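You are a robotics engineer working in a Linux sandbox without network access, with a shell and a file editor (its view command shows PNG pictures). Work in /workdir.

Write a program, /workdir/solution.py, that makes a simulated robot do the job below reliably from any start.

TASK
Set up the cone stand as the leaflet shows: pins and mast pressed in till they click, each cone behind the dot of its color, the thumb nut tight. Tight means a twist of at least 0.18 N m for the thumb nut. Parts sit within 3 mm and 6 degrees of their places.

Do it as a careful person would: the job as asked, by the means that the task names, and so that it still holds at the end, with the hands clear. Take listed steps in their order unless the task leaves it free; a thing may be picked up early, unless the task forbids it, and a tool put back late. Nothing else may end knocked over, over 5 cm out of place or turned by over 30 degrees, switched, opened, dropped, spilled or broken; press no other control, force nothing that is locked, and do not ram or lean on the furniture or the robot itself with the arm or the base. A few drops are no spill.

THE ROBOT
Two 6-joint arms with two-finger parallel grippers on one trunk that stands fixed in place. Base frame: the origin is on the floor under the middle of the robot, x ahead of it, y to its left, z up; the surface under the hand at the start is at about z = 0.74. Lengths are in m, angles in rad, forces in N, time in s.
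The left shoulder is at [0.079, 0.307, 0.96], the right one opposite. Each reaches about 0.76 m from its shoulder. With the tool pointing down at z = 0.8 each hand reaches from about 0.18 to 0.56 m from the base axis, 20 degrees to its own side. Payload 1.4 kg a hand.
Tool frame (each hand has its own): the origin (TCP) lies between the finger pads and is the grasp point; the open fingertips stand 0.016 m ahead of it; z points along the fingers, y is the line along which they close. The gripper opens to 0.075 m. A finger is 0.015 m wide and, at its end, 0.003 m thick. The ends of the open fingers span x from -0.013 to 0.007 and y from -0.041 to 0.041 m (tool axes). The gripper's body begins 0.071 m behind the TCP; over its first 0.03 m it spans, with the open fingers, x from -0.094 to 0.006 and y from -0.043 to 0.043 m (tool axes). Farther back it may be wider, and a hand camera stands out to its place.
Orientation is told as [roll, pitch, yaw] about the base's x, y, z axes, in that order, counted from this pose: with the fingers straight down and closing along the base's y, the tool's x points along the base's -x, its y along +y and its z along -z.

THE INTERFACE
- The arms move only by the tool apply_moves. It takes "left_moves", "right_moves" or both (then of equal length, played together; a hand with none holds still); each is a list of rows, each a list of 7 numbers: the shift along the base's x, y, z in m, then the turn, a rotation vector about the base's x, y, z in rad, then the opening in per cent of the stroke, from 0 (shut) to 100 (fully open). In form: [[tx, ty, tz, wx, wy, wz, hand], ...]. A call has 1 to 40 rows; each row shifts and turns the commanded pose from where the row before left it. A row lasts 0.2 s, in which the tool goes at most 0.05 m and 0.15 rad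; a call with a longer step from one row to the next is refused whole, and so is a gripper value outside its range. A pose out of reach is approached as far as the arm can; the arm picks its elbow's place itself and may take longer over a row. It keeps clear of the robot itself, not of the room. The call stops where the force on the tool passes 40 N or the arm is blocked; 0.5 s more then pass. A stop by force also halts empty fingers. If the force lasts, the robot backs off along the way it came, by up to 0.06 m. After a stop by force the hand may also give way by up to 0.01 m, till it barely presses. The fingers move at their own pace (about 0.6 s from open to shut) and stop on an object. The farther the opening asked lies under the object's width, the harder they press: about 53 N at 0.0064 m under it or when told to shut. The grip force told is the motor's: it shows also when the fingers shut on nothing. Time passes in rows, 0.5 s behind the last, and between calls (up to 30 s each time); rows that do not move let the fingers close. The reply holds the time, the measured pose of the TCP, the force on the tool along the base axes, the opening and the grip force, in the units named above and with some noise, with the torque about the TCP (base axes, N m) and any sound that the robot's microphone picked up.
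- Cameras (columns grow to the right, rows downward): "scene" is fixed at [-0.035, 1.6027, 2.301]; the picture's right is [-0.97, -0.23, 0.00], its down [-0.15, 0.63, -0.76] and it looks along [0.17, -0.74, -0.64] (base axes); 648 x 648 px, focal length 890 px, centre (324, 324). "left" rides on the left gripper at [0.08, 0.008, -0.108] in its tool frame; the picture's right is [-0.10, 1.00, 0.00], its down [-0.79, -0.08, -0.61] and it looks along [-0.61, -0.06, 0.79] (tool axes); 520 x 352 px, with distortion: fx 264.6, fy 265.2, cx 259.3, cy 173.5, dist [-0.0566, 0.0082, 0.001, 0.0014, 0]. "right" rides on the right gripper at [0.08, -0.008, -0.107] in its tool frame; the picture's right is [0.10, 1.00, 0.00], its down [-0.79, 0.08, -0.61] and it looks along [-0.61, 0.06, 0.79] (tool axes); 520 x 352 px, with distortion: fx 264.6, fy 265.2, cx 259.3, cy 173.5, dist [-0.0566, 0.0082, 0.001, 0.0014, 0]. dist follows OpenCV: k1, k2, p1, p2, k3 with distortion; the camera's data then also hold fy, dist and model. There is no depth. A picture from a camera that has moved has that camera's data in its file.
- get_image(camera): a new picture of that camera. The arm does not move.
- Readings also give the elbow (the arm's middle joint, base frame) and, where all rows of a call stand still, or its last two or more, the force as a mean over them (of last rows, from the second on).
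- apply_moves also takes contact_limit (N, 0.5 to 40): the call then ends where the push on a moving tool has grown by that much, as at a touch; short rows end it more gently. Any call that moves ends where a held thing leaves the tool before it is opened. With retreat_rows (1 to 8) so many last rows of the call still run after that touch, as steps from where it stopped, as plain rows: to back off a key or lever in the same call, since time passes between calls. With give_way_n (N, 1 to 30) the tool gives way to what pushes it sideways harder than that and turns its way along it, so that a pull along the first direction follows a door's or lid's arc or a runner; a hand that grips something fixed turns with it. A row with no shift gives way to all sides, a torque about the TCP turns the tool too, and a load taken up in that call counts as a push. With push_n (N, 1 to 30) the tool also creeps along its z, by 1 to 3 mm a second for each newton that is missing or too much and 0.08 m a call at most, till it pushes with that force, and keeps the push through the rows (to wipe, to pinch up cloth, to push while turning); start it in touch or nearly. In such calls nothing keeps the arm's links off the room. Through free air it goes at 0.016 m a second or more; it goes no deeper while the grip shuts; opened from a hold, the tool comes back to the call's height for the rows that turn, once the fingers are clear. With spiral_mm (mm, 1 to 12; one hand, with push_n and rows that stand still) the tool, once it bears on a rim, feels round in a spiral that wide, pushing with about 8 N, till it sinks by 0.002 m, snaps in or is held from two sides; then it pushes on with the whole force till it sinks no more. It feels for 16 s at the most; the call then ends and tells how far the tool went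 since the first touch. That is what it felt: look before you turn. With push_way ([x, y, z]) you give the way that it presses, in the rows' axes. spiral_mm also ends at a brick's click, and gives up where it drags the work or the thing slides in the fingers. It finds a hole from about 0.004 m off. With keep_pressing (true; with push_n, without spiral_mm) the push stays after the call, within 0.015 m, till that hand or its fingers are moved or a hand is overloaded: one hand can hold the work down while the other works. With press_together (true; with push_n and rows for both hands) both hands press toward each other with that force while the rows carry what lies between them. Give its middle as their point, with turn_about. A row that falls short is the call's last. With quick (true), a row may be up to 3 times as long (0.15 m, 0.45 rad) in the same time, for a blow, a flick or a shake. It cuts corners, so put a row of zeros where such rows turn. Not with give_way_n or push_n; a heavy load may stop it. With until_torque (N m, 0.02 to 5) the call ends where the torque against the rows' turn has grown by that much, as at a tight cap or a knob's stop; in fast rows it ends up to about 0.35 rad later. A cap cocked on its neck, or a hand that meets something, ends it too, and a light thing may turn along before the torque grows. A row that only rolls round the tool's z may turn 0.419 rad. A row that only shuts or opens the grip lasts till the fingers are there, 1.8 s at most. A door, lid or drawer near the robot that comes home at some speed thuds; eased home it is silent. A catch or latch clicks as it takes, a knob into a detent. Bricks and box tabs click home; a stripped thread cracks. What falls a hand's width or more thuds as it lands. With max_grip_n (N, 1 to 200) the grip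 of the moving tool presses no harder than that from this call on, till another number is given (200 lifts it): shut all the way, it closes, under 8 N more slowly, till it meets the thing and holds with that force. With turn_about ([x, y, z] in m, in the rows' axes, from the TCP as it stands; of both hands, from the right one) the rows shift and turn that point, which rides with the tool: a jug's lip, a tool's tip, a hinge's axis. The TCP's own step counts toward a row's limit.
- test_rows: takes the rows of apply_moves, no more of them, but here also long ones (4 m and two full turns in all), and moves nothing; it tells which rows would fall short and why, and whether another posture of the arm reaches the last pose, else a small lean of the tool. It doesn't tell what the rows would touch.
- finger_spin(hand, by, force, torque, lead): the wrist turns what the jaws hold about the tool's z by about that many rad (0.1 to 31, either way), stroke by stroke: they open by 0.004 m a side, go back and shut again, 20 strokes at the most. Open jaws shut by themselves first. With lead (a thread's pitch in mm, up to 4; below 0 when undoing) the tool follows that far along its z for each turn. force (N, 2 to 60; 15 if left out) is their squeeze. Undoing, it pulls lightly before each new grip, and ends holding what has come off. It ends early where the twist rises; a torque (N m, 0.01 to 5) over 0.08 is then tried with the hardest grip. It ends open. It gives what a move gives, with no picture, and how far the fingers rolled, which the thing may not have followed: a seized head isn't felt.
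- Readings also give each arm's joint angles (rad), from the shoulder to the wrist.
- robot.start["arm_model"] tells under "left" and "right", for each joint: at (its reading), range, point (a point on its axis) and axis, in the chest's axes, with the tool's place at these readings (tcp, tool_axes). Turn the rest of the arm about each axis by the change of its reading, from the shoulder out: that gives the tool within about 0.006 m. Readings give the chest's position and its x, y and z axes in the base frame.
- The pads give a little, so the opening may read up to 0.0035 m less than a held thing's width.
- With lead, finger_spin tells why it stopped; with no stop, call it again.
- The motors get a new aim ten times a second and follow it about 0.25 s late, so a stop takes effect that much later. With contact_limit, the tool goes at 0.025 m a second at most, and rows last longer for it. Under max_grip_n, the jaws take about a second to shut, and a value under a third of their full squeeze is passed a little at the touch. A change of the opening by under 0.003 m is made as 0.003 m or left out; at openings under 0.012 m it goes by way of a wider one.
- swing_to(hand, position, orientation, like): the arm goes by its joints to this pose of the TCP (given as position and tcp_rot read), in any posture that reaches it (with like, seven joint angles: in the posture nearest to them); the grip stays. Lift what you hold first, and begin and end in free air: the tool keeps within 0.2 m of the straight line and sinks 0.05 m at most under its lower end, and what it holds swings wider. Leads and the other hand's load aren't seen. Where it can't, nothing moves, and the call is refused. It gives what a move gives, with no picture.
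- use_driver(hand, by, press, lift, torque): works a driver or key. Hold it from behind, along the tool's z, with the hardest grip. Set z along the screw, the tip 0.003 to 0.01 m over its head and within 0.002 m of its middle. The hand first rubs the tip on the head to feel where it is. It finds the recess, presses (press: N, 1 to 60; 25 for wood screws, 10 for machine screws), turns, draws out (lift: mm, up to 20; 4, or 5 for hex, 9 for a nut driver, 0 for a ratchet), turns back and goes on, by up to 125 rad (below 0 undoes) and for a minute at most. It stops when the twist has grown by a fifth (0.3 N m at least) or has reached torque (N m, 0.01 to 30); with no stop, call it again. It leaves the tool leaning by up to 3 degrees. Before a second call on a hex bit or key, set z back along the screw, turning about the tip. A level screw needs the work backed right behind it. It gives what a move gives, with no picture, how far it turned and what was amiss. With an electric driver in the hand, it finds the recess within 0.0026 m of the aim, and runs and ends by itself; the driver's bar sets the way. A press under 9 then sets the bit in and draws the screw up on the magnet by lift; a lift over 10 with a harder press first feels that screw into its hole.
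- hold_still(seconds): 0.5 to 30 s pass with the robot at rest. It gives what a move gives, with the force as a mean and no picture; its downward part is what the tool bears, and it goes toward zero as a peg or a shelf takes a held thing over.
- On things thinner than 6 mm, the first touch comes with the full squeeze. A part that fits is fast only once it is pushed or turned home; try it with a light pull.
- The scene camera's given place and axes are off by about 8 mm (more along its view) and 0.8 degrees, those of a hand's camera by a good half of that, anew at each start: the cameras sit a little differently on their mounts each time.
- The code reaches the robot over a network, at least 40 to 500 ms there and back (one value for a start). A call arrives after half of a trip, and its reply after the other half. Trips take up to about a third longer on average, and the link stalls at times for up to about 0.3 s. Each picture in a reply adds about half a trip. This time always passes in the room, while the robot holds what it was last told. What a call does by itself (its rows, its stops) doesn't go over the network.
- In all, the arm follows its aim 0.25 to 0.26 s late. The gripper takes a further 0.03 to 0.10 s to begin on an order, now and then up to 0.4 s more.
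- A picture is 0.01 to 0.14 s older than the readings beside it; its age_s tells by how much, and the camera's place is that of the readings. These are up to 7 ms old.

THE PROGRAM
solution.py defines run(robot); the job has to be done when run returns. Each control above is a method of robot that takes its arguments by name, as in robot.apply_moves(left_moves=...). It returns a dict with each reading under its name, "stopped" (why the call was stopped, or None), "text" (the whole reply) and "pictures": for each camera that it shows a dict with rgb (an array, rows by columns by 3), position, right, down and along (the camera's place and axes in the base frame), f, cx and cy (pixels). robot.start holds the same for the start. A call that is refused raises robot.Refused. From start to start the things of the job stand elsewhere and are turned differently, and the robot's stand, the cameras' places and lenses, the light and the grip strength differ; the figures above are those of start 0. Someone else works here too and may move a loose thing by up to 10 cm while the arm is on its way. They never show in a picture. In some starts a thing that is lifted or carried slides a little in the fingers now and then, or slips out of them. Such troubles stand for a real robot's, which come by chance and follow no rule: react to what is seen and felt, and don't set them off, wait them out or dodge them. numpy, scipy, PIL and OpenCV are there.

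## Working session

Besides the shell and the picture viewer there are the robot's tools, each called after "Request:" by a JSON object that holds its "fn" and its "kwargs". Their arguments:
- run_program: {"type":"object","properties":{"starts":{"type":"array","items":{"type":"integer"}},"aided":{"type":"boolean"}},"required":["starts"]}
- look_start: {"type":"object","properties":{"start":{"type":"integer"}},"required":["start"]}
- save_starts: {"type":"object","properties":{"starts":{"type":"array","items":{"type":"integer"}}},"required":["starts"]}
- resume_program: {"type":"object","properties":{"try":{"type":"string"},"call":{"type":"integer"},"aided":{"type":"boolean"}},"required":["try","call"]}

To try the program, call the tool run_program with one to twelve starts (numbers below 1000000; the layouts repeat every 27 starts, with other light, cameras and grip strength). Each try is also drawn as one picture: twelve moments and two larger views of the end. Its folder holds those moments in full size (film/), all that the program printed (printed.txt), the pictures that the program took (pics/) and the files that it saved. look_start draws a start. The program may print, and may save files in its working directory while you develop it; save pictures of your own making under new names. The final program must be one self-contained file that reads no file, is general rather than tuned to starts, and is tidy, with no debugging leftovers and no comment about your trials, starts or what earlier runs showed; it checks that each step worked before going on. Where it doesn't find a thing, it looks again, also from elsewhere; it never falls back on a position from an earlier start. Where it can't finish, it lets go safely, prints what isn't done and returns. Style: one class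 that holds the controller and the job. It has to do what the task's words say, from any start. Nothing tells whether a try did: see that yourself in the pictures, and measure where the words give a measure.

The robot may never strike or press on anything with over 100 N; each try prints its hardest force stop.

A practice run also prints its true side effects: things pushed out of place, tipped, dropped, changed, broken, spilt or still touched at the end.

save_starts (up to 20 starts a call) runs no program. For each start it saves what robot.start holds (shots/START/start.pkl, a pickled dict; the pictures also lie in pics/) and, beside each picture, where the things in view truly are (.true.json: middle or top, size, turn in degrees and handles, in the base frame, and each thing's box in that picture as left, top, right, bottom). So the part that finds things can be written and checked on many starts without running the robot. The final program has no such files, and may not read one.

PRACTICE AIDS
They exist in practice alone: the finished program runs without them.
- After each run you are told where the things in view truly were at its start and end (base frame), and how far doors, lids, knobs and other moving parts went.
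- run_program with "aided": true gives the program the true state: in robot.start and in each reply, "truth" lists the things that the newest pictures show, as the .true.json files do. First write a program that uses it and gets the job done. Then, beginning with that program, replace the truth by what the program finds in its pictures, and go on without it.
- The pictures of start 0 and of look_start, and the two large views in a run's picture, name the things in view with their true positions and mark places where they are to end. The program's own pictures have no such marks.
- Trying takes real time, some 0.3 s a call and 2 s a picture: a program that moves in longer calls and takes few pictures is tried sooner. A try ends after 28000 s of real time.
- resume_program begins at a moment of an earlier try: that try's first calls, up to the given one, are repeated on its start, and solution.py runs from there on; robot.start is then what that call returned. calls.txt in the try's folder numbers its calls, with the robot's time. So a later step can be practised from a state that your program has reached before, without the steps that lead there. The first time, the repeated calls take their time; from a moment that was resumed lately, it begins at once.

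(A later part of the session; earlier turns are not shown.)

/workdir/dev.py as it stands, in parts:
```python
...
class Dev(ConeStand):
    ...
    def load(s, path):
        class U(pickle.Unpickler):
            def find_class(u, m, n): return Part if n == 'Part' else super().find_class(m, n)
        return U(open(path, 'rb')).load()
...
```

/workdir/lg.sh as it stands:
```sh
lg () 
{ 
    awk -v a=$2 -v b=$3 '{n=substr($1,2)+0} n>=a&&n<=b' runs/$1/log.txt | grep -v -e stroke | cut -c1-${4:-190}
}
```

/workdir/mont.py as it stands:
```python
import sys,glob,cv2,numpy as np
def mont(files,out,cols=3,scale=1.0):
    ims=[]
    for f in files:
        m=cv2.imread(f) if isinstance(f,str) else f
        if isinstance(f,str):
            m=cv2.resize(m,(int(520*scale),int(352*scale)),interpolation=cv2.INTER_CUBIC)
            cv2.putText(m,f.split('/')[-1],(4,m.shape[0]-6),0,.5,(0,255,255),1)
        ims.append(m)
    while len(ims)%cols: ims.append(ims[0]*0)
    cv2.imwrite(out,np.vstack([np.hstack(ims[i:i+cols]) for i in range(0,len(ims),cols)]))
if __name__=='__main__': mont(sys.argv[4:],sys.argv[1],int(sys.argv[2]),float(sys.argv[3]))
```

Request:
{"fn": "run_program", "kwargs": {"starts": [0,1,3,4,6,7,8,10,12,14,16,20], "aided": true}}

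```text
start 0: the program ran to its end; ended at 795 s after 421 calls; force stops 0; side effects: none; picture: runs/028_start0/film.png
truly, at the start (base frame, m): cone stand base middle [0.456, -0.08, 0.762], turned -90.0 degrees; cone holder middle [0.365, 0.287, 0.763], turned -61.0 degrees; yellow thread cone middle [0.487, -0.445, 0.791], turned -176.0 degrees; cone holder middle [0.308, -0.07, 0.755], turned 138.0 degrees; green thread cone middle [0.391, -0.284, 0.791], turned -74.0 degrees; cone holder middle [0.366, 0.202, 0.763], turned 81.0 degrees; red thread cone middle [0.401, -0.452, 0.791], turned -87.0 degrees; cone holder middle [0.272, 0.222, 0.762], turned 167.0 degrees; blue thread cone middle [0.483, -0.317, 0.791], turned 115.0 degrees; thread guide bar middle [0.304, -0.442, 0.756], turned 95.0 degrees; spool pin middle [0.426, 0.324, 0.793], turned -86.0 degrees; spool pin middle [0.43, 0.264, 0.793], turned -86.0 degrees; spool pin middle [0.434, 0.204, 0.793], turned -86.0 degrees; spool pin middle [0.438, 0.145, 0.793], turned -86.0 degrees; square mast middle [0.509, 0.27, 0.843], turned -86.0 degrees; thumb nut middle [0.511, 0.17, 0.755], turned -86.0 degrees
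truly, at the end (base frame, m): cone stand base middle [0.394, -0.083, 0.762], turned -90.0 degrees; cone holder middle [0.365, 0.287, 0.763], turned -61.0 degrees; yellow thread cone middle [0.487, -0.445, 0.791], turned -176.0 degrees; cone holder middle [0.27, -0.002, 0.755], turned 141.0 degrees; green thread cone middle [0.391, -0.284, 0.791], turned -74.0 degrees; cone holder middle [0.366, 0.202, 0.763], turned 81.0 degrees; red thread cone middle [0.401, -0.452, 0.791], turned -87.0 degrees; cone holder middle [0.271, 0.222, 0.762], turned 170.0 degrees; blue thread cone middle [0.483, -0.317, 0.791], turned 115.0 degrees; thread guide bar middle [0.437, -0.082, 0.931], turned -87.0 degrees; spool pin middle [0.426, 0.324, 0.793], turned -86.0 degrees; spool pin middle [0.43, 0.264, 0.793], turned -86.0 degrees; spool pin middle [0.434, 0.204, 0.793], turned -86.0 degrees; spool pin middle [0.438, 0.145, 0.793], turned -86.0 degrees; square mast middle [0.437, -0.082, 0.856], turned 180.0 degrees; thumb nut middle [0.437, -0.082, 0.947], turned -71.0 degrees
Trouble: the nut has left the fingers.
Trouble: the nut has left the fingers.

start 1: the program ran to its end; ended at 800 s after 388 calls; force stops 0; side effects: none; picture: runs/028_start1/film.png
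truly, at the start (base frame, m): cone stand base middle [0.493, -0.142, 0.762], turned -87.0 degrees; cone holder middle [0.348, 0.267, 0.763], turned 160.0 degrees; yellow thread cone middle [0.57, -0.498, 0.791], turned 94.0 degrees; cone holder middle [0.628, 0.099, 0.759], turned -57.0 degrees; green thread cone middle [0.464, -0.377, 0.791], turned -89.0 degrees; cone holder middle [0.447, 0.268, 0.763], turned -83.0 degrees; red thread cone middle [0.455, -0.512, 0.791], turned -89.0 degrees; cone holder middle [0.358, 0.037, 0.761], turned -32.0 degrees; blue thread cone middle [0.546, -0.377, 0.791], turned -3.0 degrees; thread guide bar middle [0.37, -0.453, 0.756], turned -89.0 degrees; spool pin middle [0.499, 0.268, 0.793], turned -92.0 degrees; spool pin middle [0.497, 0.208, 0.793], turned -92.0 degrees; spool pin middle [0.494, 0.148, 0.793], turned -92.0 degrees; spool pin middle [0.492, 0.088, 0.793], turned -92.0 degrees; square mast middle [0.577, 0.205, 0.843], turned -92.0 degrees; thumb nut middle [0.568, 0.105, 0.755], turned -92.0 degrees
truly, at the end (base frame, m): cone stand base middle [0.351, -0.146, 0.762], turned -87.0 degrees; cone holder middle [0.348, 0.266, 0.763], turned 160.0 degrees; yellow thread cone middle [0.57, -0.498, 0.791], turned 94.0 degrees; cone holder middle [0.628, 0.099, 0.759], turned -57.0 degrees; green thread cone middle [0.464, -0.377, 0.791], turned -89.0 degrees; cone holder middle [0.447, 0.268, 0.763], turned -83.0 degrees; red thread cone middle [0.455, -0.512, 0.791], turned -89.0 degrees; cone holder middle [0.358, 0.037, 0.761], turned -32.0 degrees; blue thread cone middle [0.546, -0.377, 0.791], turned -3.0 degrees; thread guide bar middle [0.394, -0.145, 0.931], turned 92.0 degrees; spool pin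 middle [0.499, 0.268, 0.793], turned -92.0 degrees; spool pin middle [0.497, 0.208, 0.793], turned -92.0 degrees; spool pin middle [0.494, 0.148, 0.793], turned -92.0 degrees; spool pin middle [0.492, 0.088, 0.793], turned -92.0 degrees; square mast middle [0.394, -0.144, 0.856], turned -177.0 degrees; thumb nut middle [0.394, -0.144, 0.947], turned -174.0 degrees
Trouble: the nut has left the fingers.
Trouble: the nut has left the fingers.

start 3: the program ran to its end; ended at 276 s after 150 calls; force stops 0; side effects: none; picture: runs/028_start3/film.png
truly, at the start (base frame, m): cone stand base middle [0.406, -0.08, 0.762], turned -90.0 degrees; cone holder middle [0.299, 0.412, 0.76], turned 101.0 degrees; yellow thread cone middle [0.44, -0.485, 0.791], turned 39.0 degrees; cone holder middle [0.378, 0.391, 0.761], turned -92.0 degrees; green thread cone middle [0.372, -0.339, 0.791], turned -20.0 degrees; cone holder middle [0.26, 0.312, 0.763], turned -64.0 degrees; red thread cone middle [0.35, -0.456, 0.791], turned -90.0 degrees; cone holder middle [0.242, -0.029, 0.755], turned -20.0 degrees; blue thread cone middle [0.461, -0.333, 0.791], turned -23.0 degrees; thread guide bar middle [0.328, -0.249, 0.752], turned -180.0 degrees; spool pin middle [0.41, 0.333, 0.793], turned -99.0 degrees; spool pin middle [0.401, 0.273, 0.793], turned -99.0 degrees; spool pin middle [0.392, 0.214, 0.793], turned -99.0 degrees; spool pin middle [0.383, 0.155, 0.793], turned -99.0 degrees; square mast middle [0.48, 0.261, 0.843], turned -99.0 degrees; thumb nut middle [0.474, 0.145, 0.755], turned 129.0 degrees
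truly, at the end (base frame, m): cone stand base middle [0.395, -0.08, 0.762], turned -87.0 degrees; cone holder middle [0.3, 0.412, 0.76], turned 101.0 degrees; yellow thread cone middle [0.44, -0.485, 0.791], turned 39.0 degrees; cone holder middle [0.378, 0.391, 0.761], turned -92.0 degrees; green thread cone middle [0.372, -0.339, 0.791], turned -20.0 degrees; cone holder middle [0.26, 0.312, 0.763], turned -64.0 degrees; red thread cone middle [0.35, -0.456, 0.791], turned -90.0 degrees; cone holder middle [0.242, -0.029, 0.755], turned -20.0 degrees; blue thread cone middle [0.461, -0.333, 0.791], turned -23.0 degrees; thread guide bar middle [0.328, -0.249, 0.752], turned -180.0 degrees; spool pin middle [0.41, 0.333, 0.793], turned -99.0 degrees; spool pin middle [0.401, 0.273, 0.793], turned -99.0 degrees; spool pin middle [0.392, 0.214, 0.793], turned -99.0 degrees; spool pin middle [0.383, 0.155, 0.793], turned -99.0 degrees; square mast middle [0.438, -0.077, 0.856], turned -86.0 degrees; thumb nut middle [0.474, 0.145, 0.755], turned 129.0 degrees
Trouble: there is no room to take the bar that way.
Trouble: there is no way to take the bar.

start 4: the program ran to its end; ended at 540 s after 269 calls; force stops 0; side effects: none; picture: runs/028_start4/film.png
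truly, at the start (base frame, m): cone stand base middle [0.404, 0.06, 0.762], turned -88.0 degrees; cone holder middle [0.225, 0.417, 0.762], turned 111.0 degrees; yellow thread cone middle [0.485, -0.32, 0.791], turned -89.0 degrees; cone holder middle [0.263, 0.011, 0.755], turned -118.0 degrees; green thread cone middle [0.394, -0.166, 0.791], turned 23.0 degrees; cone holder middle [0.21, 0.331, 0.759], turned -92.0 degrees; red thread cone middle [0.385, -0.312, 0.791], turned -89.0 degrees; cone holder middle [0.289, 0.602, 0.755], turned -48.0 degrees; blue thread cone middle [0.476, -0.186, 0.791], turned 6.0 degrees; thread guide bar middle [0.293, -0.321, 0.756], turned 98.0 degrees; spool pin middle [0.386, 0.475, 0.793], turned -90.0 degrees; spool pin middle [0.386, 0.415, 0.793], turned -90.0 degrees; spool pin middle [0.386, 0.355, 0.793], turned -90.0 degrees; spool pin middle [0.386, 0.295, 0.793], turned -90.0 degrees; square mast middle [0.466, 0.415, 0.843], turned -90.0 degrees; thumb nut middle [0.461, 0.315, 0.755], turned -90.0 degrees
truly, at the end (base frame, m): cone stand base middle [0.404, 0.06, 0.762], turned -88.0 degrees; cone holder middle [0.225, 0.417, 0.762], turned 111.0 degrees; yellow thread cone middle [0.485, -0.32, 0.791], turned -89.0 degrees; cone holder middle [0.263, 0.011, 0.755], turned -118.0 degrees; green thread cone middle [0.394, -0.166, 0.791], turned 23.0 degrees; cone holder middle [0.21, 0.331, 0.759], turned -92.0 degrees; red thread cone middle [0.385, -0.312, 0.791], turned -89.0 degrees; cone holder middle [0.289, 0.602, 0.755], turned -48.0 degrees; blue thread cone middle [0.476, -0.186, 0.791], turned 6.0 degrees; thread guide bar middle [0.446, 0.062, 0.931], turned -88.0 degrees; spool pin middle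 [0.386, 0.475, 0.793], turned -90.0 degrees; spool pin middle [0.386, 0.415, 0.793], turned -90.0 degrees; spool pin middle [0.386, 0.355, 0.793], turned -90.0 degrees; spool pin middle [0.386, 0.295, 0.793], turned -90.0 degrees; square mast middle [0.447, 0.062, 0.856], turned -88.0 degrees; thumb nut middle [0.422, -0.069, 0.773], turned -108.0 degrees
Trouble: the nut has left the fingers.
Trouble: the nut is not where it was.

start 6: the program ran to its end; ended at 270 s after 128 calls; force stops 0; side effects: none; picture: runs/028_start6/film.png
truly, at the start (base frame, m): cone stand base middle [0.406, 0.02, 0.762], turned -90.0 degrees; cone holder middle [0.229, 0.504, 0.755], turned -150.0 degrees; yellow thread cone middle [0.457, -0.376, 0.791], turned 76.0 degrees; cone holder middle [0.266, 0.053, 0.755], turned -160.0 degrees; green thread cone middle [0.361, -0.222, 0.791], turned -90.0 degrees; cone holder middle [0.253, 0.271, 0.763], turned -123.0 degrees; red thread cone middle [0.35, -0.357, 0.791], turned -90.0 degrees; cone holder middle [0.533, 0.358, 0.755], turned -143.0 degrees; blue thread cone middle [0.473, -0.264, 0.791], turned 64.0 degrees; thread guide bar middle [0.213, -0.387, 0.753], turned 101.0 degrees; spool pin middle [0.386, 0.425, 0.793], turned -90.0 degrees; spool pin middle [0.386, 0.365, 0.793], turned -90.0 degrees; spool pin middle [0.386, 0.305, 0.793], turned -90.0 degrees; spool pin middle [0.386, 0.245, 0.793], turned -90.0 degrees; square mast middle [0.466, 0.365, 0.843], turned -90.0 degrees; thumb nut middle [0.461, 0.265, 0.755], turned -90.0 degrees
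truly, at the end (base frame, m): cone stand base middle [0.406, 0.02, 0.762], turned -90.0 degrees; cone holder middle [0.229, 0.504, 0.755], turned -150.0 degrees; yellow thread cone middle [0.457, -0.376, 0.791], turned 76.0 degrees; cone holder middle [0.266, 0.053, 0.755], turned -160.0 degrees; green thread cone middle [0.361, -0.222, 0.791], turned -90.0 degrees; cone holder middle [0.253, 0.271, 0.763], turned -123.0 degrees; red thread cone middle [0.35, -0.357, 0.791], turned -90.0 degrees; cone holder middle [0.533, 0.358, 0.755], turned -143.0 degrees; blue thread cone middle [0.473, -0.264, 0.791], turned 64.0 degrees; thread guide bar middle [0.213, -0.387, 0.753], turned 101.0 degrees; spool pin middle [0.386, 0.425, 0.793], turned -90.0 degrees; spool pin middle [0.386, 0.365, 0.793], turned -90.0 degrees; spool pin middle [0.386, 0.305, 0.793], turned -90.0 degrees; spool pin middle [0.386, 0.245, 0.793], turned -90.0 degrees; square mast middle [0.449, 0.02, 0.856], turned -90.0 degrees; thumb nut middle [0.461, 0.265, 0.755], turned -90.0 degrees
Trouble: there is no way to take the bar.
Trouble: there is no way to take the bar.

start 7: the program ran to its end; ended at 744 s after 378 calls; force stops 0; side effects: none; picture: runs/028_start7/film.png
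truly, at the start (base frame, m): cone stand base middle [0.456, -0.13, 0.762], turned -90.0 degrees; cone holder middle [0.325, 0.361, 0.755], turned -109.0 degrees; yellow thread cone middle [0.482, -0.488, 0.791], turned -174.0 degrees; cone holder middle [0.481, 0.42, 0.755], turned 42.0 degrees; green thread cone middle [0.421, -0.363, 0.791], turned -95.0 degrees; cone holder middle [0.303, -0.203, 0.755], turned -109.0 degrees; red thread cone middle [0.4, -0.497, 0.791], turned -95.0 degrees; cone holder middle [0.293, 0.061, 0.763], turned 45.0 degrees; blue thread cone middle [0.514, -0.339, 0.791], turned -38.0 degrees; thread guide bar middle [0.309, -0.442, 0.756], turned 83.0 degrees; spool pin middle [0.436, 0.275, 0.793], turned -90.0 degrees; spool pin middle [0.436, 0.215, 0.793], turned -90.0 degrees; spool pin middle [0.436, 0.155, 0.793], turned -90.0 degrees; spool pin middle [0.436, 0.095, 0.793], turned -90.0 degrees; square mast middle [0.516, 0.215, 0.843], turned -90.0 degrees; thumb nut middle [0.501, 0.124, 0.755], turned -172.0 degrees
truly, at the end (base frame, m): cone stand base middle [0.359, -0.135, 0.762], turned -90.0 degrees; cone holder middle [0.325, 0.361, 0.755], turned -109.0 degrees; yellow thread cone middle [0.482, -0.488, 0.791], turned -174.0 degrees; cone holder middle [0.481, 0.42, 0.755], turned 42.0 degrees; green thread cone middle [0.421, -0.363, 0.791], turned -95.0 degrees; cone holder middle [0.341, 0.152, 0.763], turned -92.0 degrees; red thread cone middle [0.4, -0.497, 0.791], turned -95.0 degrees; blue thread cone middle [0.514, -0.339, 0.791], turned -38.0 degrees; thread guide bar middle [0.401, -0.134, 0.931], turned -90.0 degrees; spool pin middle [0.436, 0.275, 0.793], turned -90.0 degrees; spool pin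 middle [0.436, 0.215, 0.793], turned -90.0 degrees; spool pin middle [0.436, 0.155, 0.793], turned -90.0 degrees; spool pin middle [0.436, 0.095, 0.793], turned -90.0 degrees; thumb nut middle [0.402, -0.135, 0.947], turned -134.0 degrees; cone stand thread parts board middle [0.42, -0.438, 0.744], turned -95.0 degrees; cone stand pin parts board middle [0.416, 0.185, 0.759], turned -90.0 degrees
Trouble: the cone has been moved.
The cone stand is set up.

start 8: the program ran to its end; ended at 457 s after 251 calls; force stops 0; side effects: none; picture: runs/028_start8/film.png
truly, at the start (base frame, m): cone stand base middle [0.453, 0.02, 0.762], turned -96.0 degrees; cone holder middle [0.239, 0.456, 0.755], turned -132.0 degrees; yellow thread cone middle [0.55, -0.351, 0.791], turned 128.0 degrees; cone holder middle [0.345, 0.546, 0.755], turned -70.0 degrees; green thread cone middle [0.443, -0.219, 0.791], turned -87.0 degrees; cone holder middle [0.595, 0.255, 0.755], turned -62.0 degrees; red thread cone middle [0.44, -0.355, 0.791], turned -87.0 degrees; cone holder middle [0.329, 0.344, 0.763], turned 109.0 degrees; blue thread cone middle [0.534, -0.183, 0.791], turned -171.0 degrees; thread guide bar middle [0.327, -0.308, 0.756], turned 110.0 degrees; spool pin middle [0.436, 0.425, 0.793], turned -90.0 degrees; spool pin middle [0.436, 0.365, 0.793], turned -90.0 degrees; spool pin middle [0.436, 0.305, 0.793], turned -90.0 degrees; spool pin middle [0.436, 0.245, 0.793], turned -90.0 degrees; square mast middle [0.516, 0.365, 0.843], turned -90.0 degrees; thumb nut middle [0.511, 0.265, 0.755], turned -90.0 degrees
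truly, at the end (base frame, m): cone stand base middle [0.408, 0.025, 0.762], turned -96.0 degrees; yellow thread cone middle [0.55, -0.351, 0.791], turned 128.0 degrees; green thread cone middle [0.443, -0.219, 0.791], turned -87.0 degrees; cone holder middle [0.595, 0.255, 0.755], turned -62.0 degrees; red thread cone middle [0.44, -0.355, 0.791], turned -87.0 degrees; cone holder middle [0.329, 0.344, 0.763], turned 109.0 degrees; blue thread cone middle [0.534, -0.183, 0.791], turned -171.0 degrees; thread guide bar middle [0.451, 0.02, 0.931], turned -96.0 degrees; spool pin middle [0.436, 0.425, 0.793], turned -90.0 degrees; spool pin middle [0.436, 0.365, 0.793], turned -90.0 degrees; spool pin middle [0.436, 0.305, 0.793], turned -90.0 degrees; spool pin middle [0.436, 0.245, 0.793], turned -90.0 degrees; square mast middle [0.451, 0.02, 0.856], turned -96.0 degrees; thumb nut middle [0.319, 0.033, 0.752], turned 123.0 degrees; leaflet middle [0.717, -0.013, 0.873], turned -89.0 degrees; cone stand thread parts board middle [0.452, -0.294, 0.744], turned -87.0 degrees
Trouble: the nut has left the fingers.
Trouble: the nut is not where it was.

start 10: the program ran to its end; ended at 665 s after 294 calls; force stops 0; side effects: none; picture: runs/028_start10/film.png
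truly, at the start (base frame, m): cone stand base middle [0.414, 0.006, 0.762], turned -89.0 degrees; cone holder middle [0.236, 0.521, 0.755], turned 116.0 degrees; yellow thread cone middle [0.454, -0.371, 0.791], turned -91.0 degrees; cone holder middle [0.23, 0.077, 0.755], turned 36.0 degrees; green thread cone middle [0.348, -0.215, 0.791], turned 114.0 degrees; cone holder middle [0.281, 0.219, 0.763], turned -179.0 degrees; red thread cone middle [0.354, -0.359, 0.791], turned -91.0 degrees; cone holder middle [0.358, 0.541, 0.755], turned 16.0 degrees; blue thread cone middle [0.479, -0.205, 0.791], turned 26.0 degrees; thread guide bar middle [0.234, -0.098, 0.753], turned 106.0 degrees; spool pin middle [0.402, 0.416, 0.793], turned -89.0 degrees; spool pin middle [0.403, 0.356, 0.793], turned -89.0 degrees; spool pin middle [0.404, 0.296, 0.793], turned -89.0 degrees; spool pin middle [0.405, 0.236, 0.793], turned -89.0 degrees; square mast middle [0.483, 0.358, 0.843], turned -89.0 degrees; thumb nut middle [0.48, 0.258, 0.755], turned -89.0 degrees
truly, at the end (base frame, m): cone stand base middle [0.414, 0.006, 0.762], turned -88.0 degrees; cone holder middle [0.236, 0.521, 0.755], turned 116.0 degrees; yellow thread cone middle [0.454, -0.371, 0.791], turned -91.0 degrees; cone holder middle [0.23, 0.077, 0.755], turned 36.0 degrees; green thread cone middle [0.348, -0.215, 0.791], turned 114.0 degrees; cone holder middle [0.281, 0.219, 0.763], turned -179.0 degrees; red thread cone middle [0.354, -0.359, 0.791], turned -91.0 degrees; cone holder middle [0.358, 0.541, 0.755], turned 16.0 degrees; blue thread cone middle [0.479, -0.205, 0.791], turned 26.0 degrees; thread guide bar middle [0.456, 0.007, 0.931], turned 92.0 degrees; spool pin middle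 [0.402, 0.416, 0.793], turned -89.0 degrees; spool pin middle [0.403, 0.356, 0.793], turned -89.0 degrees; spool pin middle [0.404, 0.296, 0.793], turned -89.0 degrees; spool pin middle [0.405, 0.236, 0.793], turned -89.0 degrees; square mast middle [0.457, 0.007, 0.856], turned -89.0 degrees; thumb nut middle [0.457, 0.007, 0.947], turned -140.0 degrees
The cone stand is set up.

start 12: the program ran to its end; ended at 660 s after 335 calls; force stops 0; side effects: none; picture: runs/028_start12/film.png
truly, at the start (base frame, m): cone stand base middle [0.496, 0.02, 0.762], turned -86.0 degrees; cone holder middle [0.518, 0.553, 0.755], turned -132.0 degrees; yellow thread cone middle [0.561, -0.362, 0.791], turned -89.0 degrees; cone holder middle [0.353, 0.477, 0.76], turned 46.0 degrees; green thread cone middle [0.469, -0.218, 0.791], turned -89.0 degrees; cone holder middle [0.35, 0.081, 0.755], turned -163.0 degrees; red thread cone middle [0.461, -0.353, 0.791], turned -89.0 degrees; cone holder middle [0.592, 0.429, 0.763], turned 11.0 degrees; blue thread cone middle [0.575, -0.222, 0.791], turned -92.0 degrees; thread guide bar middle [0.306, -0.376, 0.748], turned -91.0 degrees; spool pin middle [0.495, 0.416, 0.793], turned -89.0 degrees; spool pin middle [0.496, 0.356, 0.793], turned -89.0 degrees; spool pin middle [0.496, 0.296, 0.793], turned -89.0 degrees; spool pin middle [0.497, 0.236, 0.793], turned -89.0 degrees; square mast middle [0.576, 0.357, 0.843], turned -89.0 degrees; thumb nut middle [0.572, 0.257, 0.755], turned -89.0 degrees
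truly, at the end (base frame, m): cone stand base middle [0.403, 0.023, 0.762], turned -86.0 degrees; cone holder middle [0.518, 0.553, 0.755], turned -132.0 degrees; yellow thread cone middle [0.561, -0.362, 0.791], turned -89.0 degrees; cone holder middle [0.353, 0.477, 0.76], turned 46.0 degrees; green thread cone middle [0.469, -0.218, 0.791], turned -89.0 degrees; red thread cone middle [0.461, -0.353, 0.791], turned -89.0 degrees; cone holder middle [0.592, 0.429, 0.763], turned 11.0 degrees; blue thread cone middle [0.575, -0.222, 0.791], turned -92.0 degrees; thread guide bar middle [0.446, 0.026, 0.931], turned 94.0 degrees; spool pin middle [0.495, 0.416, 0.793], turned -89.0 degrees; square mast middle [0.446, 0.026, 0.856], turned -86.0 degrees; thumb nut middle [0.446, 0.026, 0.947], turned -119.0 degrees; cone stand pin parts board middle [0.476, 0.326, 0.759], turned -89.0 degrees; cone stand thread parts board middle [0.475, -0.293, 0.744], turned -89.0 degrees
The cone stand is set up.

start 14: the program ran to its end; ended at 776 s after 420 calls; force stops 0; side effects: none; picture: runs/028_start14/film.png
truly, at the start (base frame, m): cone stand base middle [0.557, -0.089, 0.762], turned -87.0 degrees; cone holder middle [0.435, 0.278, 0.763], turned -113.0 degrees; yellow thread cone middle [0.622, -0.458, 0.791], turned 79.0 degrees; cone holder middle [0.411, 0.058, 0.755], turned 44.0 degrees; green thread cone middle [0.526, -0.326, 0.791], turned -89.0 degrees; cone holder middle [0.491, 0.462, 0.755], turned 84.0 degrees; red thread cone middle [0.52, -0.461, 0.791], turned -89.0 degrees; cone holder middle [0.392, -0.111, 0.755], turned -146.0 degrees; blue thread cone middle [0.62, -0.301, 0.791], turned 125.0 degrees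; thread guide bar middle [0.379, -0.337, 0.753], turned -76.0 degrees; spool pin middle [0.536, 0.325, 0.793], turned -90.0 degrees; spool pin middle [0.536, 0.265, 0.793], turned -90.0 degrees; spool pin middle [0.536, 0.205, 0.793], turned -90.0 degrees; spool pin middle [0.536, 0.145, 0.793], turned -90.0 degrees; square mast middle [0.616, 0.265, 0.843], turned -90.0 degrees; thumb nut middle [0.595, 0.17, 0.755], turned -30.0 degrees
truly, at the end (base frame, m): cone stand base middle [0.437, -0.081, 0.762], turned -87.0 degrees; cone holder middle [0.435, 0.278, 0.763], turned -113.0 degrees; yellow thread cone middle [0.622, -0.458, 0.791], turned 79.0 degrees; cone holder middle [0.426, 0.153, 0.763], turned 54.0 degrees; green thread cone middle [0.526, -0.326, 0.791], turned -89.0 degrees; cone holder middle [0.491, 0.462, 0.755], turned 84.0 degrees; red thread cone middle [0.52, -0.461, 0.791], turned -89.0 degrees; cone holder middle [0.474, 0.212, 0.763], turned -96.0 degrees; blue thread cone middle [0.62, -0.301, 0.791], turned 125.0 degrees; thread guide bar middle [0.48, -0.079, 0.931], turned 96.0 degrees; spool pin middle [0.536, 0.325, 0.793], turned -90.0 degrees; spool pin middle [0.536, 0.265, 0.793], turned -90.0 degrees; spool pin middle [0.536, 0.205, 0.793], turned -90.0 degrees; spool pin middle [0.536, 0.145, 0.793], turned -90.0 degrees; thumb nut middle [0.48, -0.079, 0.947], turned -117.0 degrees; cone stand thread parts board middle [0.533, -0.401, 0.744], turned -89.0 degrees
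The cone stand is set up.

start 16: the program ran to its end; ended at 723 s after 345 calls; force stops 0; side effects: cs pin0 on the floor; cs bar is still touched; picture: runs/028_start16/film.png
truly, at the start (base frame, m): cone stand base middle [0.43, 0.013, 0.762], turned -90.0 degrees; cone holder middle [0.563, 0.183, 0.759], turned -173.0 degrees; yellow thread cone middle [0.514, -0.371, 0.791], turned -94.0 degrees; cone holder middle [0.358, 0.519, 0.755], turned -176.0 degrees; green thread cone middle [0.435, -0.22, 0.791], turned -94.0 degrees; cone holder middle [0.234, 0.082, 0.755], turned 148.0 degrees; red thread cone middle [0.415, -0.354, 0.791], turned -94.0 degrees; cone holder middle [0.62, 0.406, 0.755], turned -4.0 degrees; blue thread cone middle [0.524, -0.267, 0.791], turned 31.0 degrees; thread guide bar middle [0.261, -0.172, 0.748], turned -90.0 degrees; spool pin middle [0.436, 0.425, 0.793], turned -90.0 degrees; spool pin middle [0.436, 0.365, 0.793], turned -90.0 degrees; spool pin middle [0.436, 0.305, 0.793], turned -90.0 degrees; spool pin middle [0.436, 0.245, 0.793], turned -90.0 degrees; square mast middle [0.516, 0.365, 0.843], turned -90.0 degrees; thumb nut middle [0.511, 0.265, 0.755], turned -90.0 degrees
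truly, at the end (base frame, m): cone stand base middle [0.43, 0.013, 0.762], turned -90.0 degrees; cone holder middle [0.578, 0.145, 0.755], turned -119.0 degrees; yellow thread cone middle [0.514, -0.371, 0.791], turned -94.0 degrees; cone holder middle [0.358, 0.519, 0.755], turned -176.0 degrees; green thread cone middle [0.435, -0.22, 0.791], turned -94.0 degrees; cone holder middle [0.234, 0.082, 0.755], turned 148.0 degrees; red thread cone middle [0.415, -0.354, 0.791], turned -94.0 degrees; cone holder middle [0.62, 0.406, 0.755], turned -4.0 degrees; blue thread cone middle [0.524, -0.267, 0.791], turned 31.0 degrees; thread guide bar middle [0.264, -0.178, 0.748], turned -90.0 degrees; square mast middle [0.473, 0.013, 0.856], turned 2.0 degrees; thumb nut middle [0.528, 0.142, 0.747], turned -122.0 degrees; cone stand thread parts board middle [0.434, -0.295, 0.744], turned -94.0 degrees
Trouble: the left arm was stopped (stopped in row 13 (left hand): the arm was blocked; the commanded pose is now the measured one).
Trouble: a pose is out of the left arm's reach.

start 20: the program ran to its end; ended at 856 s after 407 calls; force stops 0; side effects: none; picture: runs/028_start20/film.png
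truly, at the start (base frame, m): cone stand base middle [0.56, -0.027, 0.762], turned -90.0 degrees; cone holder middle [0.358, 0.296, 0.759], turned -176.0 degrees; yellow thread cone middle [0.615, -0.42, 0.791], turned -94.0 degrees; cone holder middle [0.43, 0.487, 0.755], turned -83.0 degrees; green thread cone middle [0.525, -0.232, 0.791], turned 24.0 degrees; cone holder middle [0.461, 0.18, 0.763], turned 38.0 degrees; red thread cone middle [0.516, -0.403, 0.791], turned -94.0 degrees; cone holder middle [0.38, 0.009, 0.755], turned -8.0 degrees; blue thread cone middle [0.626, -0.27, 0.791], turned -139.0 degrees; thread guide bar middle [0.449, -0.394, 0.756], turned 86.0 degrees; spool pin middle [0.536, 0.375, 0.793], turned -90.0 degrees; spool pin middle [0.536, 0.315, 0.793], turned -90.0 degrees; spool pin middle [0.536, 0.255, 0.793], turned -90.0 degrees; spool pin middle [0.536, 0.195, 0.793], turned -90.0 degrees; square mast middle [0.616, 0.315, 0.843], turned -90.0 degrees; thumb nut middle [0.602, 0.195, 0.755], turned 43.0 degrees
truly, at the end (base frame, m): cone stand base middle [0.415, -0.03, 0.762], turned -92.0 degrees; cone holder middle [0.358, 0.296, 0.759], turned -176.0 degrees; yellow thread cone middle [0.615, -0.42, 0.791], turned -94.0 degrees; cone holder middle [0.43, 0.487, 0.755], turned -83.0 degrees; green thread cone middle [0.525, -0.232, 0.791], turned 24.0 degrees; cone holder middle [0.461, 0.18, 0.763], turned 38.0 degrees; red thread cone middle [0.516, -0.403, 0.791], turned -94.0 degrees; cone holder middle [0.445, 0.284, 0.763], turned 39.0 degrees; blue thread cone middle [0.626, -0.27, 0.791], turned -139.0 degrees; thread guide bar middle [0.458, -0.031, 0.931], turned -89.0 degrees; spool pin middle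 [0.536, 0.375, 0.793], turned -90.0 degrees; spool pin middle [0.536, 0.315, 0.793], turned -90.0 degrees; spool pin middle [0.536, 0.255, 0.793], turned -90.0 degrees; spool pin middle [0.536, 0.195, 0.793], turned -90.0 degrees; square mast middle [0.458, -0.031, 0.856], turned -92.0 degrees; thumb nut middle [0.458, -0.031, 0.947], turned -35.0 degrees
Trouble: the nut is not where it was.
Trouble: the nut is not where it was.
The cone stand is set up.
```

```bash
cd /workdir && python3 sm.py '028_*'
```

```text
== 028_start0
   holdL12@65:m3p0>ground sockR10@83:m0p0 mastL43@103:m5p1 barR23@155:m5p1 nutL38@199:m6p1 nutR20@240:m0p0w51 
   !344 t649 (the nut has left the fingers) [fit_next, refit, refit, finish, screw_down, swing, follow, check_hold]
   nutR20@351:m0p0w12 
   !388 t734 (the nut has left the fingers) [fit_next, refit, refit, finish, screw_down, swing, follow, check_hold]
   nutR20@395:m0p0w8 
   !421 t795 (the nut has left the fingers) [fit_next, refit, refit, finish, screw_down, swing, follow, check_hold]
   end t 795
== 028_start1
   sockR20@65:m0p0 mastL43@90:m5p1 mastR10@139:m0p0 barR23@154:m5p1 nutL26@194:m4p0>ground nutR20@217:m4p1w44 
   !332 t697 (the nut has left the fingers) [fit_next, deliver, deliver, finish, screw_down, swing, follow, check_hold]
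   nutR20@339:m0p0w5 
   !359 t747 (the nut has left the fingers) [fit_next, refit, refit, finish, screw_down, swing, follow, check_hold]
   nutR20@366:m0p0w6 
   !388 t800 (the nut has left the fingers) [fit_next, refit, refit, finish, screw_down, swing, follow, check_hold]
   end t 800
== 028_start3
   sockR41@65:m0p0 mastL43@84:m5p1 barR23@132:m0p0 
   !136 t252 (there is no room to take the bar that way) [fit_next, take, hold, grasp, grasp, sight]
   
   !143 t263 (there is no way to take the bar) [fit_next, take]
   
   !150 t276 (there is no way to take the bar) [fit_next, take]
   end t 276
== 028_start4
   mastL18@67:m4p1 barR15@109:m3p0>ground barL35@130:m10p2 <238 heard: thud> nutL20@203:m5p1w6 
   !249 t504 (the nut has left the fingers) [fit_next, deliver, deliver, finish, screw_down, swing, follow, check_hold]
   nutL32@256:m0p0 
   !259 t522 (the nut is not where it was) [fit_next, refit, refit, hold, grasp, grasp, sight]
   nutL32@266:m0p0 
   !269 t540 (the nut is not where it was) [fit_next, refit, refit, hold, grasp, grasp, sight]
   end t 540
== 028_start6
   mastL25@67:m5p1 
   !112 t233 (there is no way to take the bar) [fit_next, take]
   
   !121 t255 (there is no way to take the bar) [fit_next, take]
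   
   !128 t269 (there is no way to take the bar) [fit_next, take]
   end t 269
== 028_start7
   holdR20@65:m3p0>ground sockR10@85:m0p0 mastL43@104:m6p1 barR15@157:m5p1 nutL38@199:m13p3 nutR20@266:m0p0 
   !270 t478 (the cone has been moved) [fit_next, refit, refit, hold, grasp, grasp, sight, check_surroundings]
   nutR20@282:m0p0w45 end t 739
== 028_start8
   sockL20@65:m0p0 mastL18@81:m6p2 barR23@133:m6p1 <219 heard: thud> nutL26@182:m5p1w7 
   !231 t424 (the nut has left the fingers) [fit_next, deliver, deliver, finish, screw_down, swing, follow, check_hold]
   nutL32@238:m0p0 
   !241 t440 (the nut is not where it was) [fit_next, refit, refit, hold, grasp, grasp, sight]
   nutL32@248:m0p0 
   !251 t457 (the nut is not where it was) [fit_next, refit, refit, hold, grasp, grasp, sight]
   end t 457
== 028_start10
   mastL25@65:m5p1 barR40@110:m5p1 nutL26@150:m5p1w56 end t 659
== 028_start12
   holdL12@65:m3p0>ground sockL35@84:m0p0 mastL31@103:m6p1 barR30@154:m5p1 nutL26@200:m5p1w54 end t 655
== 028_start14
   barR15@69:m3p0>ground holdL12@89:m3p0>ground holdL20@109:m3p0>ground sockR35@129:m0p0 mastL43@151:m6p1 barR44@207:m3p0>ground barR44@227:m5p1 nutL26@266:m3p0>ground nutR26@287:m4p1w55 end t 771
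== 028_start16
   <82 heard: thud | stopped in row 13 (left> mastL25@65:m1p0 
   !82 t173 (the left arm was stopped (stopped in row 13 (left hand): the arm was blocked)) [fit_next, deliver, deliver, travel, follow]
   <85 heard: thud> +mast@88:m7p1 
   !137 t298 ("a pose is out of the left arms reach") [fit_next, deliver, deliver, insert, line_up, stroke, joints_for]
   +mast@145:m4p0>ground mastL25@167:m24p6 barL40@334:m0p0 
   !345 t723 (the fingers did not close on the bar) [fit_next, take, hold, grasp, grasp]
   end t 723
== 028_start20
   holdL12@65:m3p0>ground sockR41@84:m0p0 mastL37@108:m7p2 mastR18@170:m0p0 barR40@187:m4p1 nutL26@224:m0p0 
   !228 t447 (the nut is not where it was) [fit_next, take, hold, grasp, grasp, sight]
   nutL26@239:m0p0 
   !242 t474 (the nut is not where it was) [fit_next, take, hold, grasp, grasp, sight]
   nutL26@253:m5p1 nutR38@288:m0p0w59 end t 850
```

```bash
cd /workdir && . lg.sh; lg 028_start0 300 345 150 | tail -50; echo; lg 028_start4 222 250 170
```

```text
[300 t551]     swing -60->60 h 2.0 Tz -0.09 lag 0.005 open 38.4 [-0.4  1.  -0.6]
[302 t557]     swing 60->-60 h 1.7 Tz 0.05 lag 0.013 open 24.9 [ 2.3 -0.2 -0.5]
[304 t562]     swing -60->60 h 1.7 Tz -0.04 lag -0.000 open 38.1 [1.1 0.9 0.1]
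[306 t568]     swing 60->-60 h 1.4 Tz 0.09 lag 0.015 open 24.6 [ 1.1 -0.4 -0.2]
[308 t572]     swing -60->60 h 1.4 Tz -0.05 lag -0.007 open 37.5 [ 0.3 -0.3 -0.4]
[310 t578]     swing 60->-60 h 1.0 Tz 0.04 lag 0.020 open 24.1 [0.9 0.2 0.2]
[312 t584]     swing -60->60 h 1.0 Tz -0.09 lag 0.007 open 38.1 [-1.2 -0.6 -0.3]
[314 t587]     swing 60->20 h 0.9 Tz 0.06 lag 0.006 open 24.9 [1.  1.1 0.5]
[315 t589]     swing 20->-20 h 0.8 Tz 0.07 lag 0.012 open 24.9 [0.6 0.9 0.1]
[316 t591]     swing -20->-60 h 0.7 Tz 0.10 lag 0.013 open 24.9 [ 0.9  0.5 -0.2]
[318 t596]     swing -60->60 h 0.7 Tz -0.04 lag -0.007 open 37.8 [0.7 0.5 0.4]
[320 t600]     swing 60->20 h 0.6 Tz 0.11 lag 0.014 open 24.9 [1.7 1.7 0.7]
[321 t602]     swing 20->-20 h 0.5 Tz 0.09 lag 0.012 open 24.9 [ 2.3  0.8 -0. ]
[322 t604]     swing -20->-60 h 0.4 Tz 0.13 lag 0.018 open 24.9 [1.7 0.3 0.4]
[324 t609]     swing -60->60 h 0.4 Tz -0.01 lag 0.004 open 37.8 [ 0.4  0.3 -0.8]
[326 t613]     swing 60->20 h 0.2 Tz 0.05 lag 0.016 open 24.1 [ 1.6  1.5 -0.4]
[327 t615]     swing 20->-20 h 0.1 Tz 0.11 lag 0.008 open 24.1 [ 1.5  0.5 -0.8]
[328 t617]     swing -20->-60 h 0.0 Tz 0.11 lag 0.012 open 24.1 [ 1.2 -0.5 -0.5]
[330 t622]     swing -60->60 h 0.0 Tz -0.05 lag 0.003 open 38.1 [-0.9  0.1  0.9]
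[332 t626]     swing 60->20 h 0.0 Tz 0.20 lag 0.008 open 24.9 [1.3 1.8 1.8]
[333 t628]     swing 20->-20 h 0.0 Tz 0.08 lag 0.010 open 24.9 [1.1 0.9 0.8]
[334 t630]     swing -20->-60 h 0.0 Tz 0.12 lag 0.016 open 24.9 [ 1.5 -0.2  1. ]
[336 t635]     swing -60->60 h 0.0 Tz -0.06 lag -0.003 open 37.8 [ 0.9 -0.3 -0.1]
[338 t640]     swing 60->20 h 0.0 Tz 0.32 lag 0.033 open 23.8 [ 3.2  3.6 -0.3]
[340 t643]     swing 20->-20 h 0.0 Tz 0.24 lag 0.022 open 22.7 [9.1 2.7 0.1]
[342 t646]    >> stopped in row 4 (right hand): the held thing left the tool; the commanded pose is now the measured one
[344 t649] TROUBLE RuntimeError('the nut has left the fingers') ['fit_next:2152', 'refit:2331', 'refit:1862', 'finish:1952', 'screw_down:2008', 'swing
[344 t649] recover

[227 t459] measure nut [0.9] marks 751/825 grip [ 0.5  2.7 -1.9  0.5 -0.7 -0.6]
[227 t459]     at [ 2.4 -1.9 14.9] ERR [ 5.4 -4.2 -3.6] tilt 1.1/3
[232 t468] measure nut [0.91] marks 768/832 grip [ 0.2 -0.8 -0.4 -0.4 -0.4  0.7]
[232 t468]     at [-0.5 -0.2 14.3] ERR [ 5.5 -3.7 -3.2] tilt 0.5/2
[233 t471]   press 0 w0.0 aim 6.3 at [ 0.  -0.1  8.5] rot [ 0.5 -0.  -0.1] F [ 6.5 -4.2  2.7]
[234 t472]   press 0 w0.0 aim 3.5 at [-0.4 -0.7  6.8] rot [ 0.3  0.  -0.1] F [-2.4  2.4  2.8]
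[236 t472] measure nut [0.93] marks 760/826 grip [-0.9  1.   1.4  0.1 -0.2  0.1]
[236 t472]     at [ 0.9 -0.4  8.2] ERR [ 5.9 -3.8 -3.3] tilt 0.4/3
[238 t480]    >> heard: thud
[239 t482]     swing -120->-75 h 6.5 Tz -0.06 lag -0.004 open 38.1 [ 0.2 -0.  -2.5]
[240 t484]     swing -75->-75 h 6.5 Tz -0.03 lag 0.005 open 38.1 [-0.3  1.1 -0.5]
[241 t486]     swing -75->-110 h 6.5 Tz 0.01 lag -0.002 open 38.1 [-0.6 -0.4  1.8]
[242 t488]     swing -110->-145 h 6.5 Tz 0.06 lag -0.005 open 38.1 [-1.6 -1.8 -0.5]
[243 t490]     swing -145->-180 h 6.5 Tz 0.06 lag -0.004 open 38.1 [-1.9 -1.1 -0.9]
[245 t495]     swing -180->-75 h 6.5 Tz -0.03 lag 0.001 open 38.1 [-0.4  0.9 -0.1]
[249 t504] TROUBLE RuntimeError('the nut has left the fingers') ['fit_next:2163', 'deliver:2312', 'deliver:1850', 'finish:1952', 'screw_down:2008', 'swing:1987', 'follow:
[249 t504] recover
```

```bash
cd /workdir && . lg.sh; lg 028_start4 203 224 170; grep -h -A1 "DELIVER nut bar" runs/028_*/log.txt | grep -v -e '^--' | cut -c1-120 | head -0; for r in runs/028_*; do echo $r; awk '/DELIVER nut bar/{f=1} f&&/lookouts/{print;f=0}' $r/log.txt; done; grep -h -o '"name": "thumb nut".\{0,200\}' shots/0/pics/000_left.true.json; python3 - <<'EOF'
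import json
for t in json.load(open('/workdir/shots/0/pics/000_scene.true.json'))['things']: print(t['name'],t['size'])
EOF
```

```text
[203 t410] confirm bar [0.92, 0.86] [ 1.1 -0.  -0.1 -0.1 -0.   0.2]
[203 t410]   placed True ERR [ 1.  -0.5  0. ] tilt 0.0/0
[203 t410] checkpoint 04_nut call 203 cpu 57
[203 t410] GRASP nut  left az 90 lean 20 follow 1 roll 0 ease 0.99 [457.4 315.3 743.6] yaw -90.1 tilt 1.7
[207 t424]   fit sight nut 0.90 d [ 3.4 -1.7 -2.3] z 741.3 tilt 1.9
[209 t427]   fit sight nut 0.94 d [ 2.9  0.2 -2. ] z 739.3 tilt 1.3
[211 t429]   fit sight nut 0.80 d [-0.1 -3.1  0.3] z 739.6 tilt 1.9
[214 t434]   shut 25.0
[216 t436] measure nut [0.89] marks 0/0 grip [ 0.6  0.4 -0.5  0.2 -0.4  0.2]
[216 t436] DELIVER nut bar [444.8  62.8 939. ] yaw 2.0 tilt 0.0
[218 t443]   lookouts [array([  16.8, -289.5,   80.8])]
[221 t448]    wide [0.0, 0.92] [0.78] [-0.3 -4.   2.9 -0.9  0.5 -0. ]
[221 t448] measure nut [0.78] marks 685/751 grip [-0.3 -3.9  3.8 -2.3  0.2 -0.4]
[221 t448]     at [-3.5  0.1 54.1] ERR [ 2.6 -1.7 -2.4] tilt 1.8/1
runs/028_start0
[214 t368]   lookouts [array([ -46.4, -264.3,  119.8])]
runs/028_start1
[232 t433]   lookouts [array([ 15.6, 289.6,  80.8])]
runs/028_start10
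[165 t339]   lookouts [array([ -11.4, -289.8,   80.8])]
runs/028_start12
[215 t386]   lookouts [array([   0. , -290. ,   80.8])]
runs/028_start14
[302 t508]   lookouts [array([ 10.6, 289.8,  80.8])]
runs/028_start16
runs/028_start20
[267 t519]   lookouts [array([ -29.7, -288.5,   80.8])]
runs/028_start3
runs/028_start4
[218 t443]   lookouts [array([  16.8, -289.5,   80.8])]
runs/028_start6
runs/028_start7
[213 t399]   lookouts [array([ -58.5, -237.6,   59.7])]
runs/028_start8
[197 t361]   lookouts [array([  46.2, -286.3,   80.8])]
"name": "thumb nut", "centre": [0.511, 0.17, 0.755], "size": [0.026, 0.025, 0.015], "yaw": -86.0, "tilt": 0, "foot_top_z": [0.748, 0.763], "box": [125, 199, 141, 214]}]}
cone stand base [0.292, 0.132, 0.045]
cone holder [0.053, 0.05, 0.03]
yellow thread cone [0.055, 0.055, 0.086]
cone holder [0.053, 0.05, 0.03]
green thread cone [0.055, 0.055, 0.086]
cone holder [0.053, 0.05, 0.03]
red thread cone [0.055, 0.055, 0.086]
cone holder [0.053, 0.05, 0.03]
blue thread cone [0.055, 0.055, 0.086]
thread guide bar [0.244, 0.022, 0.016]
spool pin [0.012, 0.012, 0.082]
spool pin [0.012, 0.012, 0.082]
spool pin [0.012, 0.012, 0.082]
spool pin [0.012, 0.012, 0.082]
square mast [0.012, 0.012, 0.19]
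thumb nut [0.026, 0.025, 0.015]
```

```bash
cd /workdir && cat vw.py shots.py; . lg.sh; lg 028_start7 199 266 150 | grep -v -e '  fit' | head -90
```

```text
from off import *
# vw.py RUN "[calls]" scale radius z : held part (red, as believed before the measure) in the shots taken at these calls
run=sys.argv[1];L=load(run)['shots'];s=from_cp(f'runs/{run}/cp_01_pin.pkl');ims=[]
sc=float(sys.argv[3]) if len(sys.argv)>3 else 1;rad=int(sys.argv[4]) if len(sys.argv)>4 else 0;z=float(sys.argv[5])/1000 if len(sys.argv)>5 else 0
sel=eval(sys.argv[2])
for r in L:
    if r['n'] not in sel: continue
    sh=at_shot(s,r);items=[];c=carry(s.tool(sh.hand),(0,0,0))
    for p in s.parts:
        if p.hand: items.append((s.tool(p.hand)@p.grip,OUTLINES[p.kind],(0,0,255)));c=carry(items[-1][0],UP*z)
        elif p.frame is not None and not rad and carry(inverse(sh.camera),place_of(p.frame))[2]>.03 and p.kind in r['tag']: items.append((p.frame,outline_of(p),(0,255,0)))
    m=draw(sh,items,sc,(*project(sh,c),rad) if rad else None);cv2.putText(m,f"{r['n']} {r['hand']} {r['tag']}",(4,16),0,.5,(0,255,255),1);ims.append(m)
mont(ims,'v/a.png',int(sys.argv[6]) if len(sys.argv)>6 else 3)
import sys,pickle,cv2,numpy as np
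from mont import mont
class Lazy(dict):
    def __missing__(s,k):
        if k!='rgb': raise KeyError(k)
        return (cv2.imread(s['path']) if s['path'] else cv2.imdecode(s['jpg'],1))[...,::-1].copy()
def load(run): 
    L=pickle.load(open(f'runs/{run}/log.pkl','rb'))
    for s in L['shots']:
        if 'png' in s: s['rgb']=cv2.imdecode(s['png'],1)
    import glob,os
    fs=sorted([f for f in glob.glob(f'runs/{run}/pics/*.png') if not os.path.basename(f).startswith('000')],key=lambda f:int(os.path.basename(f).split('_')[0]))
    fs+=[None]*len(L['shots'])
    J=sum([pickle.load(open(f,'rb')) for f in sorted(glob.glob(f'runs/{run}/jpegs*.pkl'))],[])+[None]*len(fs)
    L['shots']=[Lazy(s,run=run,path=f,jpg=j) for s,f,j in zip(L['shots'],fs,J)]
    return L
if __name__=='__main__':
    L=load(sys.argv[1])['shots'];sel=eval('np.r_['+sys.argv[2]+']') if len(sys.argv)>2 else range(len(L))
    cols=int(sys.argv[3]) if len(sys.argv)>3 else 3;sc=float(sys.argv[4]) if len(sys.argv)>4 else 1
    crop=eval(sys.argv[5]) if len(sys.argv)>5 else None
    ims=[]
    for i in sel:
        if i>=len(L): break
        s=L[i];m=s['rgb'][...,::-1]
        if crop: m=m[crop[1]:crop[3],crop[0]:crop[2]]
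        m=cv2.resize(m,None,fx=sc,fy=sc,interpolation=cv2.INTER_CUBIC);cv2.putText(m,f"{i} c{s['n']} {s['hand'][0]} {s['tag']}",(4,m.shape[0]-6),0,.5,(0,255,255),1);ims.append(m)
    mont(ims,'v/a.png',cols);print(len(L))
[199 t372] confirm bar [0.89, 0.81] [ 1.  -0.3 -0.4 -0.  -1.5 -0.5]
[199 t372]   placed True ERR [-0.  0.  0.] tilt 0.0/0
[199 t372] checkpoint 03_nut call 199 cpu 45
[199 t372] GRASP nut  left az 345 lean 38 follow 1 roll 0 ease 0.68 [498.  124.1 743.5] yaw -90.0 tilt 1.1
[209 t390]   shut 24.5
[211 t392] measure nut [0.93] marks 78/108 grip [ 0.1  0.2 -1.3  0.3  2.5  0.1]
[211 t392] DELIVER nut bar [ 400.5 -132.7  939. ] yaw 0.4 tilt 0.0
[213 t399]   lookouts [array([ -58.5, -237.6,   59.7])]
[216 t404] measure nut [0.93] marks 589/703 grip [-3.5  0.7  1.8 -0.2  0.1  0.4]
[216 t404]     at [-2.3 -3.6 58.5] ERR [ 2.6 -2.4 -1. ] tilt 2.0/2
[222 t414] measure nut [0.89] marks 673/775 grip [ 0.8 -3.4 -0.  -0.5 -0.7 -0.1]
[222 t414]     at [-0.7 -2.4 15.4] ERR [ 2.2 -3.2 -1.1] tilt 0.8/1
[227 t421] measure nut [0.97] marks 665/769 grip [ 0.2  0.7 -0.5  0.5  0.1 -0.4]
[227 t421]     at [ 0.7  0.3 11.3] ERR [ 2.7 -3.8 -1.2] tilt 0.7/1
[228 t423]   press 0 w0.0 aim 3.5 at [ 2.  -2.   8.5] rot [-0.1 -1.1  0.2] F [ 4.6 -6.1  3. ]
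[229 t425]   press 2 w0.8 aim 3.5 at [ 1.5 -2.7  2.5] rot [-0.2 -0.1 -0.4] F [-4.2  4.1 -1.9]
[231 t425] measure nut [0.95] marks 641/729 grip [ 1.4 -0.   1.6 -0.2 -0.3 -0.2]
[231 t425]     at [ 2.6 -3.6  4.1] ERR [ 2.6 -4.5 -2.4] tilt 0.6/0
[235 t431] measure nut [0.95] marks 675/773 grip [-2.   0.4 -1.4 -0.2 -0.2  0.6]
[235 t431]     at [-1.2  1.8 12.9] ERR [ 1.8 -3.2 -1.6] tilt 0.3/0
[240 t438] measure nut [0.93] marks 655/766 grip [ 0.6 -0.  -0.6  0.1 -0.5 -1.8]
[240 t438]     at [ 0.4 -0.6 13.8] ERR [ 2.3 -3.5 -1.7] tilt 0.5/0
[241 t440]   press 0 w0.0 aim 5.8 at [ 1.  -2.9  9.2] rot [-0.4 -0.8  0.2] F [ 3.2 -2.   3.2]
[242 t442]   press 2 w0.8 aim 3.5 at [ 2.3 -2.4  2.8] rot [-0.2 -0.7 -0. ] F [-0.9  0.6  1.9]
[244 t442] measure nut [0.92] marks 660/737 grip [ 0.7 -0.5  1.8 -0.   0.1 -0. ]
[244 t442]     at [ 2.6 -3.2  4.6] ERR [ 2.5 -4.1 -1.9] tilt 0.7/0
[247 t445] measure nut [0.97] marks 676/783 grip [-2.1  0.2 -1.4 -0.3 -0.3 -3.8]
[247 t445]     at [-1.3  1.2 14.2] ERR [ 1.6 -2.7 -0.3] tilt 0.5/0
[251 t450] measure nut [0.98] marks 672/779 grip [ 1.5  0.7  0.5 -0.4  0.1 -0.9]
[251 t450]     at [ 1.2 -0.9 16.9] ERR [ 3.2 -2.8 -1.6] tilt 0.4/0
[254 t453]    wide [0.15, 0.97] [0.87] [-4.3  1.   1.8 -0.1  0.8  0.3]
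[254 t453] measure nut [0.87] marks 705/806 grip [-4.4  0.9  0.6  0.2  1.3  0.2]
[254 t453]     at [-2.4  3.5 14.4] ERR [ 0.8 -0.6 -0.1] tilt 1.3/1
[258 t459] measure nut [0.84] marks 687/795 grip [ 0.3 -0.3  1.1  0.7 -1.  -0.3]
[258 t459]     at [ 0.1 -0.2 16.7] ERR [ 0.9 -0.2  0.2] tilt 1.1/1
[259 t461]   press 0 w0.0 aim 8.7 at [-0.4 -0.3  9.9] rot [ 0.1 -0.5  0.2] F [-3.7  3.1 -0.7]
[260 t462]   press 0 w0.0 aim 3.5 at [0.2 0.2 5.7] rot [ 0.1 -0.3 -0. ] F [ 0.2 -3.2  3.9]
[262 t462]    wide [0.74] [0.57, 0.38] [-1.9  1.2 -6.3  1.  12.2  1.7]
[262 t462] measure nut [0.74] marks 701/777 grip [-0.1  0.3  0.5  0.1  0.1 -1.3]
[262 t462]     at [0.3 0.4 6.2] ERR [ 0.2  0.4 -0.3] tilt 0.4/0
[266 t466] confirm nut [0.91, 0.81] [-0.3  0.3 -0.1 -0.3  0.6 -1. ]
[266 t466]   placed False ERR [-0.   0.  -0.3] tilt 0.0/0
[266 t466] checkpoint 04_nut call 266 cpu 55
[266 t466] REFIT nut
[266 t466] GRASP nut  right az 22 lean 20 follow 1 roll 0 ease 0.37 [ 400.5 -132.7  945.2] yaw 0.4 tilt 0.0
```

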